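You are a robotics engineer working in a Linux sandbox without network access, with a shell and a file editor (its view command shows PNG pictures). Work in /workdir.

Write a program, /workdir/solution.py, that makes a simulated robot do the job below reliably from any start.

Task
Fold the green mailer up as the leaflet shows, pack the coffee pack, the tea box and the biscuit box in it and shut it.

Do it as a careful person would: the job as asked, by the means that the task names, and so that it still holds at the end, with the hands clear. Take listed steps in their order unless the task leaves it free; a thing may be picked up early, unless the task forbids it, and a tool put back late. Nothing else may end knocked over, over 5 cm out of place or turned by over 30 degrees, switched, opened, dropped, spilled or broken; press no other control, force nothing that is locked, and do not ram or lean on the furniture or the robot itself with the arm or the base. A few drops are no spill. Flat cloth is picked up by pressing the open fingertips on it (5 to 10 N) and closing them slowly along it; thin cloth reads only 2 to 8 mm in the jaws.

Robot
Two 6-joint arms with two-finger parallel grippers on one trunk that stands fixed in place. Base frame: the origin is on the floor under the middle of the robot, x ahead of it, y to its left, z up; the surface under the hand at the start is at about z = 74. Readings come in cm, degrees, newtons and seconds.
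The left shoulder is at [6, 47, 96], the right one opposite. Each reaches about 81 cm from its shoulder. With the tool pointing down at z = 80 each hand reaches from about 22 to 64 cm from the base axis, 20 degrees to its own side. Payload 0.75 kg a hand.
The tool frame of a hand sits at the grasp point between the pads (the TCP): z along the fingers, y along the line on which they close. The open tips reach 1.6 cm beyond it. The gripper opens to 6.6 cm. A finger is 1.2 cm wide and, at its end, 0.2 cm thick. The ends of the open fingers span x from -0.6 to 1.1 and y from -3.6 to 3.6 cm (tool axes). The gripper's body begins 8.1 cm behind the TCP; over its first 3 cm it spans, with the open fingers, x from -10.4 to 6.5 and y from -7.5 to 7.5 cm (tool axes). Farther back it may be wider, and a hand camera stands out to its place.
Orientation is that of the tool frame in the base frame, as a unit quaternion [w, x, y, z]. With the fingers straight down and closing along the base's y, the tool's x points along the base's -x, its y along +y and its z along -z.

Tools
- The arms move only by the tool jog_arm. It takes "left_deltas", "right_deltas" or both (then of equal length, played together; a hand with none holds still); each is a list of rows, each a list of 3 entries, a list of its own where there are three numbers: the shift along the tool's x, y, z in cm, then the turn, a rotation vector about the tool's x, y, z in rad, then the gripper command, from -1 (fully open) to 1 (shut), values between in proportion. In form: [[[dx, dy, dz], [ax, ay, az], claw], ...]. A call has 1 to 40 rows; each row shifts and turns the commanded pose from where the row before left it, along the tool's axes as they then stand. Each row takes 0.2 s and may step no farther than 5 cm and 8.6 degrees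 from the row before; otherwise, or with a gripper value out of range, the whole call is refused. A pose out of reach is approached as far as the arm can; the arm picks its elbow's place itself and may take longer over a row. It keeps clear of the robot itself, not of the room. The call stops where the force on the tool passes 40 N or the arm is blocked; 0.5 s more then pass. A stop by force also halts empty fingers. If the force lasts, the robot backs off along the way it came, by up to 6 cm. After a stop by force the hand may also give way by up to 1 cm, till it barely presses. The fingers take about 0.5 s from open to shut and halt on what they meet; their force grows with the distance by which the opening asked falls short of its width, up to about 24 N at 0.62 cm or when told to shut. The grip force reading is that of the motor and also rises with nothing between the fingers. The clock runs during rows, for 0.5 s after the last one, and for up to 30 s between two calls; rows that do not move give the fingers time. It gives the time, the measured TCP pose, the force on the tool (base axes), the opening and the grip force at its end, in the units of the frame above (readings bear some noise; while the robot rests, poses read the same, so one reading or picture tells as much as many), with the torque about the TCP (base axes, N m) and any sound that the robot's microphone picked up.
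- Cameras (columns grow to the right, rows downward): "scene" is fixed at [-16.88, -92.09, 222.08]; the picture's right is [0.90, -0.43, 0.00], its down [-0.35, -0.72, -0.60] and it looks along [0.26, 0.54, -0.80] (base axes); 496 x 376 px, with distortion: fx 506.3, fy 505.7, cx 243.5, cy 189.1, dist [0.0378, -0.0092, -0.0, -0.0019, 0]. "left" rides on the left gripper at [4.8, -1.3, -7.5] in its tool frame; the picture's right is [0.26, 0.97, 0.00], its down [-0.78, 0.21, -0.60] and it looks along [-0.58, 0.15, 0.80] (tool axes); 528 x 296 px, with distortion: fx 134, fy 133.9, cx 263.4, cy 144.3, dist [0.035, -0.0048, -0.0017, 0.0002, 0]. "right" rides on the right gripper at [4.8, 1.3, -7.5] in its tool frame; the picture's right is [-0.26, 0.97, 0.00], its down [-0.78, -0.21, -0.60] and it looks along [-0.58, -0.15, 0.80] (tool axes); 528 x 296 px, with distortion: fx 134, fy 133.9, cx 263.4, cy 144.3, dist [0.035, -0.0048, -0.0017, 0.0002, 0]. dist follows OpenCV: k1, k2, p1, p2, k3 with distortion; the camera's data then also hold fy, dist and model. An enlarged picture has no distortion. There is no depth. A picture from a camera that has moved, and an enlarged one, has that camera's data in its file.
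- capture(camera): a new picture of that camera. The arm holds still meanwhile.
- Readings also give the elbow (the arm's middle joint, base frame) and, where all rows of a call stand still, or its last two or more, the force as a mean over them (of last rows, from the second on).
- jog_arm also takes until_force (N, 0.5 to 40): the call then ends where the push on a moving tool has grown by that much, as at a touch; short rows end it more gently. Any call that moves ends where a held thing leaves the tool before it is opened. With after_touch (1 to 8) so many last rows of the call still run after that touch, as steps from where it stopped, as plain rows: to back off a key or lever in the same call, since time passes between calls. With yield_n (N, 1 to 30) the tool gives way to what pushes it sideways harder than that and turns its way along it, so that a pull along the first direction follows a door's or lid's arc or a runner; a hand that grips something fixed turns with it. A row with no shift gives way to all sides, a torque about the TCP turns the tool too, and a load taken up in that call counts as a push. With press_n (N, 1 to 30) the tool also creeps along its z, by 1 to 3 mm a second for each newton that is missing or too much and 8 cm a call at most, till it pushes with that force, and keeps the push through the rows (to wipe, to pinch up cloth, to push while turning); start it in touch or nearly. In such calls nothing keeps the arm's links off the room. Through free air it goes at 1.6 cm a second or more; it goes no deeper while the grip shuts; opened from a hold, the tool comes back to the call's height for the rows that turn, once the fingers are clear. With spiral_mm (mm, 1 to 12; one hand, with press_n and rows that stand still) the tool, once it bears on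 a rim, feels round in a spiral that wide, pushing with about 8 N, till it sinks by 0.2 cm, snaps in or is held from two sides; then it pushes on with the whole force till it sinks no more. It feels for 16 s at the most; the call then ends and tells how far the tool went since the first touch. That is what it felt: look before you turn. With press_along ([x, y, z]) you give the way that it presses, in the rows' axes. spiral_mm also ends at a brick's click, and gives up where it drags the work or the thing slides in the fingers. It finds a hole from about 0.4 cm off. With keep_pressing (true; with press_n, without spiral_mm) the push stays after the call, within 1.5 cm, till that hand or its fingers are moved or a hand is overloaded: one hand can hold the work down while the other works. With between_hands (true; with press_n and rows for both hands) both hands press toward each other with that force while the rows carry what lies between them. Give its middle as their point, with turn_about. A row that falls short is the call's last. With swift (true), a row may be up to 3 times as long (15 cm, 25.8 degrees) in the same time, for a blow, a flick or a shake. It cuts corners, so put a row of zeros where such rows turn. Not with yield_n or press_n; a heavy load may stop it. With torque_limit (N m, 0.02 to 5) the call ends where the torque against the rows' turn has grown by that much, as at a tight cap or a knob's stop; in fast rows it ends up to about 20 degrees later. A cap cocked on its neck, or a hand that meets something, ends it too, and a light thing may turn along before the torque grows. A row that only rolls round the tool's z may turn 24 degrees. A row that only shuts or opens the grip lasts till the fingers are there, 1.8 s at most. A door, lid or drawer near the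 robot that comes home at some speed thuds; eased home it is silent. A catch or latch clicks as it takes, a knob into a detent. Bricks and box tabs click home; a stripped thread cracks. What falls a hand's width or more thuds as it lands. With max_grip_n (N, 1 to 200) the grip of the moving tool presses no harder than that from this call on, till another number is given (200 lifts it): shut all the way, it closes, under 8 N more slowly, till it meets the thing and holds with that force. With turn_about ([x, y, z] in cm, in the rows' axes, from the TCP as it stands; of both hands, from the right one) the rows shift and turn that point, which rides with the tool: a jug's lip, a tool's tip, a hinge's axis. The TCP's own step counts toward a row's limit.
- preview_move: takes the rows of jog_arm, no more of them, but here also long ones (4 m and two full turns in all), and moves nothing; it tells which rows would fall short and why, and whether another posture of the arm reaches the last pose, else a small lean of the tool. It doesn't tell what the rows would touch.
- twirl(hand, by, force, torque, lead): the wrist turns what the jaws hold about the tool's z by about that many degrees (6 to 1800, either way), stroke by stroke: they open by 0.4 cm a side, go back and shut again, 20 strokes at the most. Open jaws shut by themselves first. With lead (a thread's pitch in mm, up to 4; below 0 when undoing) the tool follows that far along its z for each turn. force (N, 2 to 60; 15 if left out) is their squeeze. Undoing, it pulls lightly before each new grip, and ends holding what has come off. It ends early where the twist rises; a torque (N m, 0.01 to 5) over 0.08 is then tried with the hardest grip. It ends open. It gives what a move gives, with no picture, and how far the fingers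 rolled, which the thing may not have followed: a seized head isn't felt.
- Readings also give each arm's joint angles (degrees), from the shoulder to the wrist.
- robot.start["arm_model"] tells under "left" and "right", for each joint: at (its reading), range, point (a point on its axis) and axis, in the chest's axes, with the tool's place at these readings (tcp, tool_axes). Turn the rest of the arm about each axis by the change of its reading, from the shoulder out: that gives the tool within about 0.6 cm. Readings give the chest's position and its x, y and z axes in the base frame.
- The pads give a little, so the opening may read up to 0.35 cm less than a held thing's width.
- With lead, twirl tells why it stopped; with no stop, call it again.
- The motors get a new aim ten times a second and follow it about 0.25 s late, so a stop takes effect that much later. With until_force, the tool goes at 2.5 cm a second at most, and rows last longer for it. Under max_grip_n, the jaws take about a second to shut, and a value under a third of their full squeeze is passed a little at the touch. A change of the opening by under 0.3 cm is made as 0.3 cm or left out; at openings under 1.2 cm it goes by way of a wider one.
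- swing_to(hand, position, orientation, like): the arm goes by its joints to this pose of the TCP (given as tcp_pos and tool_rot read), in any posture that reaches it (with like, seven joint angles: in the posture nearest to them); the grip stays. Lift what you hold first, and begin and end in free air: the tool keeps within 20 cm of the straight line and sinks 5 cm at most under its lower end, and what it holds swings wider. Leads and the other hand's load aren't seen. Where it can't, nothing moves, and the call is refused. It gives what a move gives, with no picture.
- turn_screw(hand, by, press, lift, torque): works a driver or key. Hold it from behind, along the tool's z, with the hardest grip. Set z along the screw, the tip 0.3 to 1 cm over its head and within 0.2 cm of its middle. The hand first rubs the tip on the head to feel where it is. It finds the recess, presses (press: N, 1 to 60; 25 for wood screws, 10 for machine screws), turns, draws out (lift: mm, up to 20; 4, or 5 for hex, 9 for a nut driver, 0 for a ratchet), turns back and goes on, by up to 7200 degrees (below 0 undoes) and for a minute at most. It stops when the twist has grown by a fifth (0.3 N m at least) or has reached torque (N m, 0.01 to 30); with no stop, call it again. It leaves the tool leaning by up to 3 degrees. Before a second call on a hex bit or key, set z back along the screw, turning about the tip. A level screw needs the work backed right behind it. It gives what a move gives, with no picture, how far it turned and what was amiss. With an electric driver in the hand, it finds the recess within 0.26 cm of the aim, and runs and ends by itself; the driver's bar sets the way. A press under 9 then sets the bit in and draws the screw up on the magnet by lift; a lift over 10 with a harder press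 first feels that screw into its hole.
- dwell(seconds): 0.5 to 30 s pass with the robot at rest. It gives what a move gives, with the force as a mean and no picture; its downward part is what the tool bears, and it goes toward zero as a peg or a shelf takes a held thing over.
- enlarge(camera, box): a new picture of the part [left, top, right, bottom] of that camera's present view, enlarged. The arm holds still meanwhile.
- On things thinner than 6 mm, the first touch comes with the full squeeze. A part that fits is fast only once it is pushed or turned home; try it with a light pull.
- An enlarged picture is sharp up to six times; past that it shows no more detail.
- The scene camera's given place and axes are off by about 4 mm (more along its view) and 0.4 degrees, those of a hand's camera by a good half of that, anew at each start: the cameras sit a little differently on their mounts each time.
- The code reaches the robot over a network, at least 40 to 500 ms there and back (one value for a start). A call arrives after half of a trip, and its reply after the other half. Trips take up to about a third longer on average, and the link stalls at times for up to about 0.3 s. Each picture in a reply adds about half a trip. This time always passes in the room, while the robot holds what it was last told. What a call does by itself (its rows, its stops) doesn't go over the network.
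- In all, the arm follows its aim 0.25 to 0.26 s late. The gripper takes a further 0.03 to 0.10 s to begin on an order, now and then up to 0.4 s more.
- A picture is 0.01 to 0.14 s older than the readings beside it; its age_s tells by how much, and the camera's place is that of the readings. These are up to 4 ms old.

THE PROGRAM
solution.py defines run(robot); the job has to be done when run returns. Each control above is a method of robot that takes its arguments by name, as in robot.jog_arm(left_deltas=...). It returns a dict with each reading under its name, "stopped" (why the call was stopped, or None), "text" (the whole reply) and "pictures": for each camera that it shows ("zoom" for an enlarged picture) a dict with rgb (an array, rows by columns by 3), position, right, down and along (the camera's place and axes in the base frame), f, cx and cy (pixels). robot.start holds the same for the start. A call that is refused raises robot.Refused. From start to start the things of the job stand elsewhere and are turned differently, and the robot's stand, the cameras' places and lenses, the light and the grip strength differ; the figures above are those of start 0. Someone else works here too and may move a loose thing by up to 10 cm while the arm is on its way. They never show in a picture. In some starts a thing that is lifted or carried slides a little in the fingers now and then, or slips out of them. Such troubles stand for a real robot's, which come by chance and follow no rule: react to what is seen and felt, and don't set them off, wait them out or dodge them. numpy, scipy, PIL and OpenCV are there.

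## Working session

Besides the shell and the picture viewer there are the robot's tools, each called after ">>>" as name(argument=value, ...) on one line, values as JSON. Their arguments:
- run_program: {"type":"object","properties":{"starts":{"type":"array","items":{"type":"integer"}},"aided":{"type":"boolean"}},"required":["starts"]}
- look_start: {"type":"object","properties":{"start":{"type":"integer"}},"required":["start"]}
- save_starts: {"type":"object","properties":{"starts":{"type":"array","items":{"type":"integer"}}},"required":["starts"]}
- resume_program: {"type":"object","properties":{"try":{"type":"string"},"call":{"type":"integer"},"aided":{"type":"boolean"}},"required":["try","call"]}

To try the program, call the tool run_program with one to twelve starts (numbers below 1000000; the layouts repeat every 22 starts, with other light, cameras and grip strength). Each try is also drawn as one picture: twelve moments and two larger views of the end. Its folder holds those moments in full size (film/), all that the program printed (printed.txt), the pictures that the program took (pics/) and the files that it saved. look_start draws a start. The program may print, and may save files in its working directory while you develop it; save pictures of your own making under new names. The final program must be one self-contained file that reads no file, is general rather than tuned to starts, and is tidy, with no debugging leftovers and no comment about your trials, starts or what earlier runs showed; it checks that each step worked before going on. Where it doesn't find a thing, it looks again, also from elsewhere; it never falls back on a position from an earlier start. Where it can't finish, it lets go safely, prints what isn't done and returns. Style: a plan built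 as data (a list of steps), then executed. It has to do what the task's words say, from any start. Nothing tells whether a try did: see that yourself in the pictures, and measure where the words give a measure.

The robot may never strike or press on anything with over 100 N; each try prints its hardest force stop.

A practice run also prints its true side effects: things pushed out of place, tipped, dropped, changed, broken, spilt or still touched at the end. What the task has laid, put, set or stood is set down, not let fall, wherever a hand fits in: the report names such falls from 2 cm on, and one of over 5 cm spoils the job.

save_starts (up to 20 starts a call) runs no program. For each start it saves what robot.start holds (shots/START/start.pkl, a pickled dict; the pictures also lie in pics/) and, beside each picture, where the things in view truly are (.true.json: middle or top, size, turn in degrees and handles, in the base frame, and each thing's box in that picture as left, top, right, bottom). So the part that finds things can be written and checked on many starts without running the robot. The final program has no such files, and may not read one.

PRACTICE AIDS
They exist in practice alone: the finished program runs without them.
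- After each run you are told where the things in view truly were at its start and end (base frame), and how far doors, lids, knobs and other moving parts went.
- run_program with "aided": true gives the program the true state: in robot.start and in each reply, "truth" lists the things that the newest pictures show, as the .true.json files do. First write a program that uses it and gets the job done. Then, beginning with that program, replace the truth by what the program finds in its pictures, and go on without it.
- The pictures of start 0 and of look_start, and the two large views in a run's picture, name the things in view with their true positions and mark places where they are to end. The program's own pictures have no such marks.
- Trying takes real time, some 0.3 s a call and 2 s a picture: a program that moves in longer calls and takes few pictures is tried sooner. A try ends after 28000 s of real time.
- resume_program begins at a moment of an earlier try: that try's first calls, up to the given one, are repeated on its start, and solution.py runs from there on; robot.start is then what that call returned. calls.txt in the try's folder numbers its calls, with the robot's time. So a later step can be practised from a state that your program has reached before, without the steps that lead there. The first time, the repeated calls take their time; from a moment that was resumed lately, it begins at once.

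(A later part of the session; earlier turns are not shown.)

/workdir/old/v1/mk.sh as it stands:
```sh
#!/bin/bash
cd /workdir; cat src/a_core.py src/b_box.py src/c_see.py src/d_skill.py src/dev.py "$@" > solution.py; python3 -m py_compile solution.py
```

```bash
cd /workdir && ls && wc -l src/*.py && cat dry.py && cat mk.sh rs.sh lg.sh
```

```text
__pycache__
cf.py
dry.py
e.py
e_bw.py
eg.py
env.py
ev.py
fr3.py
gd.py
last.sh
lg.sh
lib.py
lk.py
lz.py
mk.sh
mont.py
o1.txt
o2.txt
old
oldroll.py
pics
plan.py
rs.sh
runs
shots
show.sh
solution.py
src
st.py
start0
sub.py
t1.py
t2.py
t3.py
v
viz.py
x1.py
  392 src/a_core.py
  163 src/b_box.py
  348 src/c_see.py
  306 src/d_skill.py
  127 src/dev.py
  222 src/e_fold.py
  289 src/f_pack.py
  134 src/g_plan.py
 1981 total
exec(open('/workdir/env.py').read())
dump=lambda *a:None
class Fake:
    Refused=KeyError
    def __init__(s,n):
        s.start=pickle.load(open(f'/workdir/shots/{n}/start.pkl','rb')); s.start.pop('truth',None); s.T={}
        for f in glob.glob(f'/workdir/shots/{n}/pics/*.true.json'):
            for t in json.load(open(f))['things']: s.T[t['name']]=t
def fcall(s,name,**a):
    DEV.n+=1; s.now=dict(s.now)
    if name=='swing_to': s.goal[a['hand']]=np.delete(a['like'],2)
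    for h in HANDS:
        s.now[h+'_joint angles']=np.insert(s.goal[h],2,0); s.now[h+'_grip_width']=max(jaw_gap(s.grip[h]),5)
    s.now['stopped']=None; return s.now
Rig.call=fcall
_row=Rig.row
def row(s,hand,goal,grip,push):
    q0=s.goal[hand]; r=_row(s,hand,goal,grip,push); a=s.arms[hand]
    W=STAT.setdefault(CUR[0],dict(clamp=0,jump=0,q5=99,lim=99,room=99,other=99))
    W['clamp']+=np.linalg.norm(r[0])>4.9 or np.linalg.norm(r[1])>np.radians(8.45); W['jump']=max(W['jump'],np.abs(goal-q0).max())
    W['q5']=min(W['q5'],abs(goal[4]) if not getattr(s,'free',0) else 99); W['lim']=min(W['lim'],np.minimum(goal-a.LOW,a.HIGH-goal).min())
    p=arm_points(a,goal,grip); W['room']=min(W['room'],room_distance(p[p[:,2]>TABLE+3]).min())
    o=OTHER[hand]
    if not getattr(s,'two',0): W['other']=min(W['other'],cdist(p,arm_points(s.arms[o],s.goal[o],s.grip[o])).min())
    return r
Rig.row=row
_play=Rig.play
def play(s,tracks,**k):
    s.two=len(tracks)>1
    if s.two:
        W=STAT.setdefault(CUR[0],dict(clamp=0,jump=0,q5=99,lim=99,room=99,other=99))
        for a,b in zip(tracks['left'],tracks['right']): W['other']=min(W['other'],cdist(arm_points(s.arms['left'],*a[:2]),arm_points(s.arms['right'],*b[:2])).min())
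    _play(s,tracks,**k)
Rig.play=play
_steer=Rig.steer
def steer(s,*a,**k):
    s.free=1; _steer(s,*a,**k); s.free=0
Rig.steer=steer
def survey(s):
    T=s.rig.robot.T; P=lambda n:vec(*T[n]['centre'][:2],T[n]['yaw']+90)
    for h in HANDS: s.rig.swing(h,s.rig.solve(h,lookout(h)))
    s.box=s.seen=Mailer(P('green mailer')); s.goods={n:Good(n,P(n)) for n in SIZES}
def look(s,perhaps=None):
    for h in HANDS:
        if h!=s.holder: [s.travel(h,s.vantage(h,*st)) for st in VANTAGES[0]]
    s.seen=s.box
Job.survey=survey; Cell.look=look; Cell.approach=Cell.travel
Cell.picture=lambda s,h:None; Cell.recognise=lambda *a:None
def inspect(s,hand,name,over):
    s.travel(hand,over)
    if CUR[0].startswith('push the'):
        g=s.goods[name]; u,v,_=s.box.local(g.origin); s.goods[name]=g.at(np.r_[s.box.point(u,np.sign(v)*(8.6-g.size[1]/2),0)[:2],g.place[2]])
    return 1
Cell.inspect=inspect
CUR=['']
def perform(job,step):
    CUR[0]=step.name; n=DEV.n
    try: _perform(job,step)
    except Exception: print(step.name,traceback.format_exc()[-700:]); raise SystemExit
    W=STAT.get(step.name)
    if W and (ALL or W['q5']<20 or W['clamp'] or W['lim']<4 or W['room']<1 or W['other']<4): print(f'{step.name:32}',DEV.n-n,' '.join(f'{k} {v:.1f}' for k,v in W.items()))
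    if len(sys.argv)>2 and step.name.startswith('lay the'): print(DEV.n,{n[:3]:g.place.round() for n,g in job.goods.items()}); raise Halt
ALL=len(sys.argv)==2
for n in sys.argv[1:]:
    STAT={}; DEV.n=0; job=Job(Fake(int(n))); print('start',n)
    try: print([s.name for s in execute(job,make_plan())][:1],DEV.n)
    except Halt: pass
#!/bin/bash
# mk.sh [python lines for the dev build]; mk.sh final
cd /workdir; cat src/[a-g]_*.py > solution.py
if [ "$1" != final ]; then cat src/dev.py >> solution.py; for l in "$@"; do echo "$l" >> solution.py; done; fi
python3 -m py_compile solution.py
#!/bin/bash
# rs.sh "run call python" "run call python" ...
cd /workdir; L="DEV.resume=[]"
for a in "$@"; do read r n rest <<< "$a"; L="$L; DEV.resume.append(('/workdir/runs/$r/state_$(printf %03d $n).pkl',\"\"\"$rest \"\"\"))"; done
./mk.sh "$L"
#!/bin/bash
cd /workdir; for r in $(ls -d runs/[0-9]* | tail -n ${1:-1}); do echo "== $r"; cut -c1-${2:-200} $r/log.txt; done
```

```bash
cd /workdir && cat src/g_plan.py src/dev.py
```

```text
# ---------------------------------------------------------------- the plan

# act(job) does a step and done(job) tells whether it is done. folds are the angles at which the
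# creases should then come to rest; the mailer is looked at afterwards unless they are None.
# needs names an earlier step that must still hold; locks are the folds that the step fixes for good.
Step = namedtuple('Step', 'name act done folds needs locks', defaults=[None, None, ()])
TRIES = 8


def do(skill, *args):
    return lambda job: skill(job, *args)


def folded(least):
    return lambda job: all(job.box.folds[name] >= angle for name, angle in least.items())


def either(*checks):
    return lambda job: any(check(job) for check in checks)


def ear_steps(hand, place):
    return [Step(f'fold the {hand} {end} ear in', do(Job.fold_ear, hand, end, top, place),
                 folded({f'{hand} {end} ear': 62}), {f'{hand} {end} ear': rest})
            for end, top, rest in (('back', 158, 85), ('front', 152, 92))]


def side_steps(hand, place):
    outer, inner = hand + ' outer wall', hand + ' inner wall'
    upright = dict.fromkeys([outer, inner, hand + ' front ear', hand + ' back ear', 'front wall', 'back wall'], 90)
    return [Step(f'curl the {hand} side', do(Job.curl_side, hand, place), folded({outer: 35, inner: 15}),
                 {outer: 50, inner: 31}),
            Step(f'roll and lock the {hand} side', do(Job.roll_side, hand, place),
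                 lambda job: hand in job.tabs_in and folded({outer: 80, inner: 68})(job), upright, f'curl the {hand} side', upright)]


def packing_steps(name, depth, v):
    return [Step(f'pack the {name}', do(Job.pack, name, depth, v), do(Job.is_packed, name)),
            Step(f'push the {name} to its wall', do(Job.shove, name),
                 lambda job: job.outer_edge(name) > PACKED_EDGE - 0.35)]


def room_step(name):
    return Step(f'leave room for a wing beside the {name}', do(Job.draw_in, name),
                lambda job: job.outer_edge(name) < PACKED_EDGE + 0.4)


def make_plan():
    near, far, middle, outmost, closing = (31, -2, 0), (43.5, -2, 0), (40, 0, 0), (51.5, 0, 0), (37, -3, -5)
    facing = {'left': (42, -2, -12), 'right': (42, -2, 12)}
    wings_in = {'lid': 27, 'left wing': 72, 'right wing': 72}
    return [
        Step('find the blank and the goods', Job.survey, lambda job: job.seen is not None),
        *(Step(f'set the {name} aside', do(Job.set_aside, name), do(Job.is_aside, name)) for name in SIZES),
        Step('lay the blank straight', do(Job.lay_blank, near), do(Job.lies_at, near, (1.5, 2, 5)), {}),
        Step('lift the right wing', Job.lift_wing, either(folded({'right wing': 7}), folded({'back wall': 10})),
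             {'right wing': 16}),
        Step('bend the front wall', Job.bend_front_wall, folded({'front wall': 9}), {'front wall': 18}, 'lift the right wing'),
        Step('raise the back wall', Job.raise_back_wall, folded({'back wall': 68}),
             {'back wall': 86, 'lid': 3, 'left back ear': -35, 'right back ear': -35}, 'lift the right wing'),
        Step('push the blank outward', do(Job.push_blank, far), do(Job.lies_at, np.add(far, (2, 0, 0)), (4, 5, 10)), {}),
        Step('raise the front wall', Job.raise_front_wall, folded({'front wall': 58}), {'front wall': 76}),
        *ear_steps('right', facing['right']),
        *ear_steps('left', facing['left']),
        *side_steps('left', facing['left']),
        Step('lean the lid back', Job.lean_lid_back, lambda job: job.box.folds['lid'] < -15, {'lid': -30}),
        *side_steps('right', facing['right']),
        Step('set the tray straight', do(Job.carry_to, middle),
             lambda job: not job.holder and job.lies_at(middle, (2.5, 2.5, 6)), {}),
        *packing_steps('tea box', 2.0, 3.4),
        *packing_steps('biscuit box', 1.8, -3.5),
        Step('pack the coffee pack', do(Job.pack, 'coffee pack', 1.1), do(Job.is_packed, 'coffee pack')),
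        *map(room_step, SIZES),
        Step('crease the flap', Job.crease_flap, folded({'flap': 40}), {'flap': 54}),
        Step('fold the wings in', do(Job.fold_wings, outmost), folded(wings_in),
             {'lid': 37, 'left wing': 86, 'right wing': 86}),
        Step('draw the box near', do(Job.draw_near, closing), lambda job: job.box.place[0] < 41, {}),
        Step('tuck the flap in', Job.tuck_flap, folded({'lid': 58, 'flap': 85}), {'lid': 67, 'flap': 108},
             'fold the wings in'),
        Step('press the lid shut', Job.press_lid, folded({'lid': 85, 'flap': 80}), {'lid': 89, 'flap': 91},
             'tuck the flap in'),
    ]


def attempt(name, *actions):
    """Does things in turn, up to the first that gets into trouble; tells whether all went well."""
    try:
        for action in actions:
            action()
    except Trouble as trouble:
        print(f'{name}: {trouble}')
        return False
    return True


def perform(job, step):
    """Tries a step once, and looks at what came of it."""
    if not attempt(step.name, lambda: step.act(job)):
        attempt('letting go', job.let_go)
        seen = not job.seen or attempt('looking', lambda: job.look(step.folds))
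    else:
        seen = step.folds is None or attempt('looking', lambda: job.note(step.folds), job.look)
    if not seen:
        job.box = job.seen


def execute(job, plan):
    """Works through the plan; gives the steps that are left undone."""
    names, tries, i = [step.name for step in plan], Counter(), 0
    while i < len(plan):
        step = plan[i]
        if step.done(job):
            job.locked.update(step.locks)
            if step.locks:
                job.note(step.locks)
            i += 1
        elif tries[i] == TRIES:
            break
        elif step.needs and not plan[names.index(step.needs)].done(job):
            tries[i] += 1
            i = names.index(step.needs)
        else:
            tries[i] += 1
            perform(job, step)
    return plan[i:]


def run(robot):
    job = Job(robot)
    undone = execute(job, make_plan())
    attempt('clearing the hands', job.unclamp, lambda: job.park(*HANDS))
    print('Not done: ' + '; '.join(step.name for step in undone) if undone else 'The mailer is folded, packed and shut.')


import pickle, os, traceback, time
np.set_printoptions(precision=2,suppress=True,linewidth=200)
_log=open('log.txt','w')
def print(*a):
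    _log.write(' '.join(str(v) for v in a).replace("'",'')+'\n'); _log.flush()
ABBR={'green mailer '+k:k for k in PANELS}
for _s in HANDS: ABBR[f'green mailer {_s} lid wing']=_s+' wing'
ABBR['green mailer tuck flap']='flap'
def short(n): return ''.join(w[0] for w in n.split()).upper() if ' ' in n else n.upper()
class DEV: n=0; truth={}; fresh=set(); off=np.zeros(3); resume=None; stop=None; said={}; t0=time.time(); pics=0; verbose=0; job=None
def note_truth(r):
    for t in r.get('truth') or []: DEV.truth[t['name']]=t; DEV.fresh.add(t['name'])
_call=Rig.call
def call(s,name,**a):
    DEV.n+=1; r=_call(s,name,**a); note_truth(r); DEV.pics+=name in('capture','enlarge')
    extra=[l for l in r['text'].split('\n') if not l.startswith(('time:','left_','right_','chest','stop')) and 'joints allow' not in l]
    if r.get('stopped'): print('   STOP',DEV.n,r['stopped'][:80])
    if extra and name in('jog_arm','swing_to','dwell'): print('   TEXT',DEV.n,str(extra)[:200])
    if name=='jog_arm' and not r.get('stopped') and DEV.job and DEV.job.box:
        for h in HANDS:
            if h+'_deltas' in a:
                d=s.pose(h).p-s.target(h).p
                if np.linalg.norm(d)>(0 if DEV.verbose else 1.0) and not getattr(DEV,'spy',0): print(f'   off #{DEV.n}',h[0],'tip',DEV.job.box.local(s.tip(h)),'d',d@DEV.job.box.R,'F',(vec(*r[h+'_ft_force'])@DEV.job.box.R).round(),'gap',s.gap(h))
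    if getattr(DEV,'spy',0) and name in('jog_arm','dwell','swing_to'):
        n=DEV.n; call(s,'capture',camera='scene'); [call(s,'capture',camera=h) for h in getattr(DEV,'eyes',())]; T={ABBR[k]:t['now'] for k,t in DEV.truth.items() if 'now' in t and k in ABBR}; S=DEV.__dict__.get('spied',{}); DEV.spied=S
        o=' '.join(f'{short(k)}={v:.0f}' for k,v in T.items() if abs(v-S.get(k,0))>=getattr(DEV,'fine',2)); S.update({k:v for k,v in T.items() if abs(v-S.get(k,0))>=getattr(DEV,'fine',2)})
        hs=[h for h in HANDS if h+'_deltas' in a]; B=DEV.job.box; t=DEV.truth['green mailer']
        print(f'    #{n}',name[:3],*[f"{h[0]} {B.local(s.tip(h)).round(1)} d{((s.pose(h).p-s.target(h).p)@B.R).round(1)} F{(vec(*r[h+'_ft_force'])@B.R).round()} g{s.gap(h)}" for h in hs],'|',o,'M',(true_place()+DEV.off-B.place).round(1),t['tilt'] or '')
    return r
Rig.call=call
_move=Rig.move
def move(s,paths,*a,**k):
    paths={h:[w] if isinstance(w,Pose) else list(w) for h,w in paths.items()}
    if not(getattr(DEV,'spy',0) and getattr(DEV,'split',0)): return _move(s,paths,*a,**k)
    for i in range(max(map(len,paths.values()))): _move(s,{h:w[min(i,len(w)-1)] for h,w in paths.items()},*a,**k)
Rig.move=move
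_vinit=View.__init__
def vinit(s,*a): _vinit(s,*a); s.n=DEV.n; s.pic={k:a[0].get(k) for k in ('rgb','f','cx','cy','position','right','down','along','fy','dist') if k in a[0]}
View.__init__=vinit
class Pk(pickle.Pickler):
    def persistent_id(s,o):
        if isinstance(o,type) and globals().get(o.__name__) is o: return o.__name__
        if o is getattr(DEV,'robot',DEV): return '#robot'
class Unpk(pickle.Unpickler):
    def persistent_load(s,k): return getattr(DEV,'robot',None) if k=='#robot' else globals()[k]
def dump(o,f):
    with open(f,'wb') as fh: Pk(fh).dump(o)
def load(f): return Unpk(open(f,'rb')).load()
def true_folds():
    T={ABBR[n]:t['now'] for n,t in DEV.truth.items() if 'now' in t and n in ABBR}
    for h in HANDS: T[h+' inner wall']=(T.get(h+' inner wall',0)+T.pop(h+' wall top',0))/2
    return T
def true_place(name='green mailer'):
    t=DEV.truth[name]; return vec(*t['centre'][:2],t['yaw']+90)
def meta(views): return [(v.n,v.arm and v.arm.name,v.camera,v.pic,v.q) for v in views]
_fit=fit_mailer
_look=Cell.look
def look(s,*a):
    DEV.spy=0; DEV.fresh=set(); DEV.looking=(s.holder,s.box,s.seen); _look(s,*a)
Cell.look=look
def fit_mailer(views,expected,before,fixed):
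    T=true_folds(); fresh={ABBR.get(n) for n in DEV.fresh}; o=''
    if getattr(DEV,'cheat',0): m=Mailer(true_place()+DEV.off,{n:T[n] if n in fresh and n not in fixed else expected.folds[n] for n in FOLDS})
    else: m=_fit(views,expected,before,fixed)
    L=[round(likeness([v],m),2) for v in views]
    for n in FOLDS:
        a,b=m.folds[n],T.get(n,0) if DEV.truth else m.folds[n]
        if abs(b-DEV.said.get(n,0))>4 or abs(a-b)>5 and n in fresh:
            o+=f" {short(n)}={a:.0f}"+((f"/{b:.0f}"*int(abs(a-b)>2) if n in fresh else f"/({b:.0f})")+'!'*int(abs(a-b)>10 and n in fresh) if DEV.truth else ''); DEV.said[n]=b
    e=f" err {(m.place-true_place()-DEV.off+180)%360-180}"*(not getattr(DEV,'cheat',0))+(f" TILT {DEV.truth['green mailer']['tilt']}" if DEV.truth['green mailer']['tilt'] else '') if DEV.truth else ''
    print(f'   look #{DEV.n}',m.place.round(1),e,[float(l) for l in L],o)
    dump(dict(step=DEV.step,holder=DEV.job.holder,goods=[(g.name,g.place,g.base) for g in DEV.job.goods.values()],views=meta(views),expected=(expected.place,expected.folds),before=(before.place,before.folds),seen=(DEV.job.seen.place,DEV.job.seen.folds),fixed=set(fixed),fit=(m.place,m.folds),truth=(true_place()+DEV.off,T,fresh) if DEV.truth else None),f'look_{DEV.n:03}.pkl')
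    return m
_cal=calibrate
def calibrate(arms,views,blank):
    m=_cal(arms,views,blank)
    if DEV.truth: DEV.off=(m.place-true_place()+180)%360-180
    print('   cal',blank.place,m.place,'off',DEV.off,np.sort([likeness([v],m) for v in views])[[0,1,3,10]],[arms[h].errors[:6] for h in HANDS]); return m
_like=likeness
_rec=Cell.recognise
def recognise(s,name,views,near=None):
    g=_rec(s,name,views,near); e=''
    if g and name in DEV.truth:
        e=g.place-true_place(name)-DEV.off; e[2]=(e[2]+90)%180-90; e=f"err {e}"+(f" TILT {DEV.truth[name]['tilt']}" if DEV.truth[name]['tilt'] else '')
    print(f'   good #{DEV.n}',name[:3],len(views),g and (g.place.round(1) if not g.base else f'in {s.box.local(g.origin)[:2]} {(g.place[2]-s.box.place[2]+90)%180-90:.0f}'),g and round(likeness(views,g),2),e,'SIDE'*int(bool(g and g.size[1]<4)))
    dump(dict(name=name,views=meta(views),near=near,box=(s.box.place,s.box.folds),locked=set(s.locked),truth=true_place(name)+DEV.off if name in DEV.truth else None),f'good_{DEV.n:03}_{name[:3]}.pkl')
    return g
Cell.recognise=recognise
_route=Cell.route
def route(s,hand,end,grip):
    r=_route(s,hand,end,grip); st=s.rig.goal[hand]
    c=[s.clearance(hand,q,grip) for a,b in zip([st]+r,r) for q in np.linspace(a,b,int(np.abs(b-a).max()/4)+2)]
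    if min(c)<min(1.5,c[0]-.4,c[-1]-.4) or DEV.verbose>1: print(f'   route #{DEV.n}',hand,len(r),f'{c[0]:.1f} {min(c):.1f} {c[-1]:.1f}',end.round())
    return r
Cell.route=route
_perform=perform
class Halt(Exception): pass
def perform(job,step):
    DEV.step=step.name
    DEV.spy=any(step.name.startswith(n) for n in getattr(DEV,'watch',()))
    if DEV.stop and step.name.startswith(DEV.stop): raise Halt
    now,job.rig.now=job.rig.now,None
    dump((job,step.name,{k:getattr(DEV,k) for k in('n','truth','off','said')}),f'state_{DEV.n:03}.pkl'); job.rig.now=now
    print(f"[{DEV.n}] {step.name}  t={now['time']:.0f}"); _perform(job,step)
def run(robot):
    DEV.robot=robot; plan=make_plan()
    try:
        if DEV.resume:
            def when(f):
                n=int(f[-7:-4]); return float([l for l in open(os.path.dirname(f)+'/calls.txt') if l.split()[0]==str(n)][0].split()[1])
            f,opts=min(DEV.resume,key=lambda r:abs(when(r[0])-robot.start['time'])); exec(opts,globals()); plan=make_plan(); print('from',f[-28:])
            job,name,d=load(f); job.rig.now=robot.start; job.rig.__dict__.setdefault('bias',dict.fromkeys(HANDS,0)); job.__dict__.setdefault('tabs_in',{h for h in HANDS if h+' inner wall' in job.locked})
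            for k,v in d.items(): setattr(DEV,k,v)
            plan=plan[[s.name for s in plan].index(getattr(DEV,'first',name)):]
            plan=[s._replace(needs=s.needs if s.needs in [t.name for t in plan] else None) for s in plan]
        else: job=Job(robot)
        DEV.job=job; note_truth(robot.start)
        undone=execute(job,plan)
        DEV.spy=0
        if not DEV.resume: attempt('clearing the hands',job.unclamp,lambda:job.park(*HANDS))
        print('UNDONE',undone[0].name) if undone else print('ALL DONE')
        job.close_up()
    except Halt: pass
    except Exception: print(traceback.format_exc()[-1200:])
    print(f'calls {DEV.n} pics {DEV.pics} real {time.time()-DEV.t0:.0f} cpu {time.process_time():.0f}')
```

```bash
cd /workdir && cat src/a_core.py
```

```text
"""Folds a roll-end mailer from its flat blank, packs three goods in it and shuts it.

Lengths are in cm and angles in degrees. The box frame has its origin on the table under the
middle of the mailer's floor: u runs toward the lid, v to the left, w up.
"""
import re
from collections import Counter, namedtuple
from itertools import product

import cv2
import numpy as np
from scipy.ndimage import map_coordinates
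from scipy.optimize import least_squares
from scipy.spatial import ConvexHull
from scipy.spatial.distance import cdist
from scipy.spatial.transform import Rotation

TABLE = 74.0
HANDS = ('left', 'right')
SIDE = {'left': 1, 'right': -1}
OTHER = {'left': 'right', 'right': 'left'}
OPEN, SHUT = -1.0, 1.0
X, Y, Z = np.eye(3)


class Trouble(Exception):
    """A step did not go as planned."""


# ---------------------------------------------------------------- geometry

def vec(*a):
    return np.array(a, float)


def unit(v):
    return np.asarray(v, float) / np.linalg.norm(v)


def cos(deg):
    return np.cos(np.radians(deg))


def sin(deg):
    return np.sin(np.radians(deg))


def turn(axis, deg):
    """Matrix of a turn about an axis."""
    return cv2.Rodrigues(unit(axis) * np.radians(deg))[0]


def turn_by(degs):
    """Matrix of a rotation vector given in degrees."""
    return cv2.Rodrigues(np.radians(np.asarray(degs, float)))[0]


def rotvec(R):
    return Rotation.from_matrix(R).as_rotvec()


def lean(toward, deg, spin=0.0):
    """Fingers down, the wrist leaning by deg toward an azimuth, then rolled by spin.

    With no spin the jaws close level and the hand's camera is on the lower side."""
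    d = vec(cos(toward), sin(toward), 0)
    z = -d * sin(deg) - Z * cos(deg)
    x = d * cos(deg) - Z * sin(deg)
    return np.column_stack([x, np.cross(z, x), z]) @ turn(Z, spin)


DOWN = lean(180, 0)


def tilt(toward_u, toward_v, roll=0.0):
    """Fingers down, rolled about the upright, then with the wrist leaning toward u and v.

    With no roll the jaws close along v and the hand's camera is on the side of -u."""
    return turn_by([-toward_v, toward_u, 0]) @ turn(Z, roll) @ DOWN


def mirrored(hand, R):
    """Tool axes given for the left hand, for either hand."""
    m = np.diag([1.0, SIDE[hand], 1.0])
    return m @ R @ m


# push is the force, in newtons and base axes, that the fingertips are to exert on what they touch.
Pose = namedtuple('Pose', 'p R grip push', defaults=[np.zeros(3)])


def backed(pose, by):
    """The pose drawn back along the fingers."""
    return pose._replace(p=pose.p - by * pose.R[:, 2], push=np.zeros(3))


def shifted(pose, by):
    return pose._replace(p=pose.p + by, push=np.zeros(3))


def jaw_gap(grip):
    return 3.3 * (1 - grip)


def fingertip(grip=SHUT, finger=0):
    return vec(0.2, finger * (jaw_gap(grip) / 2 + 0.1), 1.6)


def grip_for(gap):
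    return float(np.clip(1 - gap / 3.3, OPEN, SHUT))


# ---------------------------------------------------------------- arms

class Arm:
    """Kinematics of one arm, with the errors that part its true pose from its readings."""

    UPPER, FORE, HAND, CRANK = 30.59, 30.0, 20.0, 11.31
    LOW = vec(-170, -100, 5, -170, -100, -172)
    HIGH = vec(170, 68, 172, 170, 122, 172)
    TOOL = np.array([[0, 0, 1.0], [0, 1, 0], [-1, 0, 0]])
    GIVE = vec(0.38, 0.2, 0.2, 0.45, 0.3, 0.8)  # degrees for one N m
    # Spread of the errors: joint zeros, stand's tilt, stand's place, camera's turn, camera's place.
    SPREAD = vec(1, 1.2, 1.2, 3, 2.5, 2.5, .3, .3, .3, .3, .15, .25, .25, .25, .22, .15, .25)

    def __init__(self, name):
        self.name = name
        self.mirror = np.diag([1.0, -SIDE[name], 1.0])
        self.shoulder = vec(6, 47 * SIDE[name], 96)
        self.errors = np.zeros(17)
        self.lag = Lag()

    def links(self, q):
        """Elbow, wrist, tool place and tool axes for joint angles."""
        rise, dip = 90 - q[1] - self.CRANK, q[1] + q[2] - 90
        out = vec(cos(q[0]), sin(q[0]), 0)
        elbow = self.UPPER * (out * cos(rise) + Z * sin(rise))
        wrist = elbow + self.FORE * (out * cos(dip) - Z * sin(dip))
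        R = turn(Z, q[0]) @ turn(Y, dip) @ turn(X, q[3]) @ turn(Y, q[4]) @ turn(X, q[5]) @ self.TOOL
        m, s = self.mirror, self.shoulder
        return s + m @ elbow, s + m @ wrist, s + m @ (wrist + self.HAND * R[:, 2]), m @ R @ m

    def read_pose(self, q):
        return self.links(q)[2:]

    def true_pose(self, q, errors=None):
        e = self.errors if errors is None else errors
        p, R = self.read_pose(q + e[:6])
        tilt = turn_by([e[6], e[7], 0])
        return self.shoulder + tilt @ (p - self.shoulder) + e[8:11], tilt @ R

    def joints_for(self, p, R, near=None, bend=0):
        """The readings at which the tool truly has this pose; None if there are none."""
        e, m = self.errors, self.mirror
        tilt = turn_by([e[6], e[7], 0]).T
        R = m @ tilt @ R @ m
        d = m @ tilt @ (p - e[8:11] - self.shoulder) - self.HAND * R[:, 2]
        reach, far = np.hypot(d[0], d[1]), np.linalg.norm(d)
        if far > self.UPPER + self.FORE - 0.1:
            return None
        swing = np.degrees(np.arctan2(d[1], d[0]))
        rise = np.degrees(np.arctan2(d[2], reach)
                          + np.arccos((self.UPPER ** 2 + far ** 2 - self.FORE ** 2) / (2 * self.UPPER * far)))
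        dip = np.degrees(np.arctan2(self.UPPER * sin(rise) - d[2], reach - self.UPPER * cos(rise)))
        M = (turn(Z, swing) @ turn(Y, dip)).T @ R @ self.TOOL.T
        a, b, c = np.degrees([np.arctan2(M[1, 0], -M[2, 0]), np.arccos(np.clip(M[0, 0], -1, 1)),
                              np.arctan2(M[0, 1], M[0, 2])])
        wrists = [vec(a, b, c), vec(a % 360 - 180, -b, c % 360 - 180)]
        if bend:
            wrist = wrists[bend < 0]
        elif near is None:
            wrist = min(wrists, key=lambda w: abs(w[0]))
        else:
            wrists = [w + 360 * np.round((near[3:] - w) / 360) for w in wrists]
            wrist = min(wrists, key=lambda w: np.abs(w - near[3:]).sum())
        shoulder = 90 - rise - self.CRANK
        q = np.r_[swing, shoulder, dip + 90 - shoulder, wrist] - e[:6]
        return q if (q > self.LOW).all() and (q < self.HIGH).all() else None

    def has_play(self, pose):
        """Whether a pose is reached with every joint well inside its range."""
        q = self.joints_for(pose.p, pose.R)
        return q is not None and np.minimum(q - self.LOW, self.HIGH - q).min() > 8

    def strain(self, q, push):
        """How far the joints' aim must lie beyond q for the fingertips to exert a force."""
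        if not push.any():
            return np.zeros(6)
        work = [push @ (p + R @ fingertip()) for p, R in map(self.read_pose, [q, *(q + 0.01 * np.eye(6))])]
        return self.GIVE * (np.array(work[1:]) - work[0]) / np.radians(0.01) / 100

    def load(self, q):
        """Rough share of its full weight that each joint bears."""
        dip = q[1] + q[2] - 90
        hand = self.mirror @ self.links(q)[3][:, 2]
        out, across = vec(cos(q[0]), sin(q[0]), 0), vec(-sin(q[0]), cos(q[0]), 0)
        elbow = 0.75 * cos(dip) + 0.25 * hand @ out
        return vec(0, 0.55 * sin(q[1] + self.CRANK) + 0.5 * elbow, elbow,
                   hand @ across * cos(dip), hand @ out * cos(q[3]), 0)


class Lag:
    """How far each joint comes to rest off its aim, by its load and the way it last went."""

    GUESS = np.array([[0, 0, -.15, 0], [.1, .5, -.5, -.5], [0, 0, -.45, 0],
                      [0, 0, -.2, 0], [0, 0, -.2, 0], [0, 0, -.3, 0]])
    TRUST = vec(0.3, 0.15, 0.5, 0.5)

    def __init__(self):
        self.weight = np.tile(np.diag(self.TRUST), (6, 1, 1))
        self.moment = self.GUESS * self.TRUST
        self.gain = self.GUESS.copy()

    @staticmethod
    def terms(load, way):
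        return np.column_stack([np.ones(6), load, way, way * load])

    def expect(self, load, way):
        return (self.terms(load, way) * self.gain).sum(1)

    def learn(self, load, way, found):
        t = self.terms(load, way)
        self.weight += t[:, :, None] * t[:, None, :]
        self.moment += t * found[:, None]
        self.gain = np.linalg.solve(self.weight, self.moment[:, :, None])[:, :, 0]


class Rig:
    """Moves the hands along true paths, making up for the arms' errors and friction."""

    ROWS = 40

    def __init__(self, robot):
        self.robot = robot
        self.arms = {h: Arm(h) for h in HANDS}
        self.now = robot.start
        self.aim, self.goal, self.push, self.way, self.turned_at, self.bias = {}, {}, {}, {}, {}, {}
        self.grip = {h: OPEN for h in HANDS}
        self.astray = set()
        self.clicks = 0
        for h in HANDS:
            self.adopt(h)

    def call(self, name, **args):
        try:
            reply = getattr(self.robot, name)(**args)
        except self.robot.Refused as refusal:
            raise Trouble(f'{name} was refused: {refusal}') from None
        if 'left_joint angles' in reply:
            self.now = reply
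        self.clicks += sum(line.count('click') for line in reply['text'].splitlines() if line.startswith('heard'))
        return reply

    def wait(self, seconds):
        self.call('dwell', seconds=seconds)

    def joints(self, hand):
        return np.delete(np.array(self.now[hand + '_joint angles'], float), 2)

    def pose(self, hand):
        """Where the tool truly is."""
        return Pose(*self.arms[hand].true_pose(self.joints(hand)), self.grip[hand])

    def tip(self, hand, pose=None):
        pose = pose or self.pose(hand)
        return pose.p + pose.R @ fingertip()

    def target(self, hand):
        """Where the tool was last sent."""
        return Pose(*self.arms[hand].true_pose(self.goal[hand]), self.grip[hand])

    def gap(self, hand):
        return self.now[hand + '_grip_width']

    def adopt(self, hand):
        """Takes the pose that is read, less its sag, as the pose that is commanded."""
        arm, q = self.arms[hand], self.joints(hand)
        self.aim[hand], self.goal[hand] = arm.read_pose(q - 0.8 * arm.lag.expect(arm.load(q), np.zeros(6))), q
        self.push[hand], self.way[hand], self.turned_at[hand], self.bias[hand] = np.zeros(3), np.zeros(6), q, 0
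        self.astray.add(hand)

    def swing(self, hand, q):
        """Sends an arm through free air by an absolute command, so that its aim is known exactly."""
        p, R = self.arms[hand].read_pose(q)
        reply = self.call('swing_to', hand=hand, position=p.tolist(), like=np.insert(q, 2, 0).tolist(),
                          orientation=np.roll(Rotation.from_matrix(R).as_quat(), 1).tolist())
        self.adopt(hand)
        if reply['stopped']:
            raise Trouble(f"the {hand} arm was stopped: {reply['stopped']}")
        self.aim[hand], self.goal[hand] = (p, R), q
        self.astray.discard(hand)

    def solve(self, hand, pose, near=None, bend=0):
        q = self.arms[hand].joints_for(pose.p, pose.R, near, bend)
        if q is None:
            raise Trouble(f'the {hand} hand cannot reach {np.round(pose.p)}')
        return q

    def line(self, hand, q0, end, count):
        """Joint angles at so many even steps of the straight way to a pose."""
        p0, R0 = self.arms[hand].true_pose(q0)
        spin, qs = np.degrees(rotvec(R0.T @ end.R)), [q0]
        for t in np.linspace(0, 1, count + 1)[1:]:
            qs.append(self.solve(hand, Pose(p0 + (end.p - p0) * t, R0 @ turn_by(spin * t), end.grip), qs[-1]))
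        return qs

    def rows_for(self, hand, qs, step, turn_step):
        """How many rows a way needs that is given by evenly spaced joint angles."""
        poses = [self.arms[hand].read_pose(q) for q in qs]
        return (len(qs) - 1) * max(max(np.linalg.norm(p1 - p) / step,
                                       np.degrees(np.linalg.norm(rotvec(R.T @ R1))) / turn_step,
                                       np.abs(q1 - q).max() / 12)
                                   for (p, R), (p1, R1), q, q1 in zip(poses, poses[1:], qs, qs[1:]))

    def move(self, paths, step=3.0, turn_step=6.0, rest=0, **options):
        """Takes each hand through its poses in straight lines, the hands keeping pace."""
        paths = {h: [w] if isinstance(w, Pose) else list(w) for h, w in paths.items()}
        tracks = {h: [(self.goal[h], self.grip[h], self.push[h])] for h in paths}
        for i in range(max(map(len, paths.values()))):
            ends = {h: w[min(i, len(w) - 1)] for h, w in paths.items()}
            count = max(max(self.rows_for(h, self.line(h, tracks[h][-1][0], end, 6), step, turn_step),
                            np.linalg.norm(end.push - tracks[h][-1][2]) / 4, 1) for h, end in ends.items())
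            count = int(np.ceil(count - 1e-3))
            for h, end in ends.items():
                q0, _, push0 = tracks[h][-1]
                pushes = np.linspace(push0, end.push, count + 1)
                tracks[h] += [(q, end.grip, push) for q, push in zip(self.line(h, q0, end, count), pushes)][1:]
        self.play({h: t[1:] + t[-1:] * rest for h, t in tracks.items()}, **options)

    def steer(self, routes, grips, **options):
        """Takes each arm evenly through its sets of joint angles."""
        tracks = {h: [self.goal[h]] for h in routes}
        self.bias.update(dict.fromkeys(routes, 0))
        for i in range(max(map(len, routes.values()))):
            ends = {h: r[min(i, len(r) - 1)] for h, r in routes.items()}
            count = max(self.rows_for(h, np.linspace(tracks[h][-1], q, 13), 3.5, 7.0) for h, q in ends.items())
            for h, q in ends.items():
                tracks[h] += list(np.linspace(tracks[h][-1], q, int(count) + 2)[1:])
        self.play({h: [(q, grips[h], np.zeros(3)) for q in t[1:] + t[-1:]] for h, t in tracks.items()}, **options)

    def row(self, hand, goal, grip, push):
        """The row that takes a hand's joints on to their goal."""
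        arm = self.arms[hand]
        q = goal + self.bias[hand] + arm.strain(goal, push)
        went = q - self.turned_at[hand]
        moved = np.abs(went) > 0.1
        self.way[hand] = np.where(moved, np.sign(went), self.way[hand])
        self.turned_at[hand] = q - np.clip(went, -0.1, 0.1)
        p0, R0 = self.aim[hand]
        p, R = arm.read_pose(q - arm.lag.expect(arm.load(q), self.way[hand]))
        shift, spin = R0.T @ (p - p0), rotvec(R0.T @ R)
        shift *= min(1, 4.95 / (np.linalg.norm(shift) + 1e-9))
        spin *= min(1, np.radians(8.5) / (np.linalg.norm(spin) + 1e-9))
        self.aim[hand] = p0 + R0 @ shift, R0 @ turn_by(np.degrees(spin))
        self.goal[hand], self.grip[hand], self.push[hand] = goal, grip, push
        return [shift.tolist(), spin.tolist(), float(grip)]

    def play(self, tracks, carrying=False, **options):
        """Sends the tracks as rows.

        Card that slips off a fingertip does not end them, and a push that comes out too hard is eased."""
        length, first, stops, ease = len(next(iter(tracks.values()))), 0, 0, 1.0
        while first < length:
            rows = {h + '_deltas': [self.row(h, q, grip, ease * push) for q, grip, push in t[first:first + self.ROWS]]
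                    for h, t in tracks.items()}
            stopped = self.call('jog_arm', **rows, **options)['stopped']
            if not stopped:
                first += self.ROWS
                continue
            row, stops = re.search(r'row (\d+)', stopped), stops + 1
            first = min(first + (int(row[1]) - 1 if row else 0), length - 1)
            for h in HANDS:
                self.grip[h] = tracks.setdefault(h, [(self.goal[h], self.grip[h], self.push[h])] * length)[first][1]
                self.adopt(h)
            hardest = max(np.linalg.norm(t[first][2]) for h, t in tracks.items() if OTHER[h] + ' hand)' not in stopped)
            if 'force on the tool' in stopped and ease * hardest > 15:
                ease *= 0.7
            elif 'left the tool' not in stopped or carrying or stops > 8:
                raise Trouble(f'an arm was stopped: {stopped}')

    def trim(self, hand, **options):
        """Brings a hand in free air closer to its goal, by a bias that lasts until it is steered elsewhere."""
        for _ in range(3):
            if np.linalg.norm(self.tip(hand) - self.tip(hand, self.target(hand))) > 0.13:
                self.bias[hand] = np.clip(self.bias[hand] + 0.8 * (self.goal[hand] - self.joints(hand)), -1.5, 1.5)
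                self.move({hand: self.target(hand)}, rest=1, **options)

    def learn(self, hand):
        """Notes how far a hand at rest in free air is off its aim."""
        arm, goal = self.arms[hand], self.goal[hand]
        load, way = arm.load(goal), self.way[hand]
        arm.lag.learn(load, way, self.joints(hand) - goal + arm.lag.expect(load, way))
```

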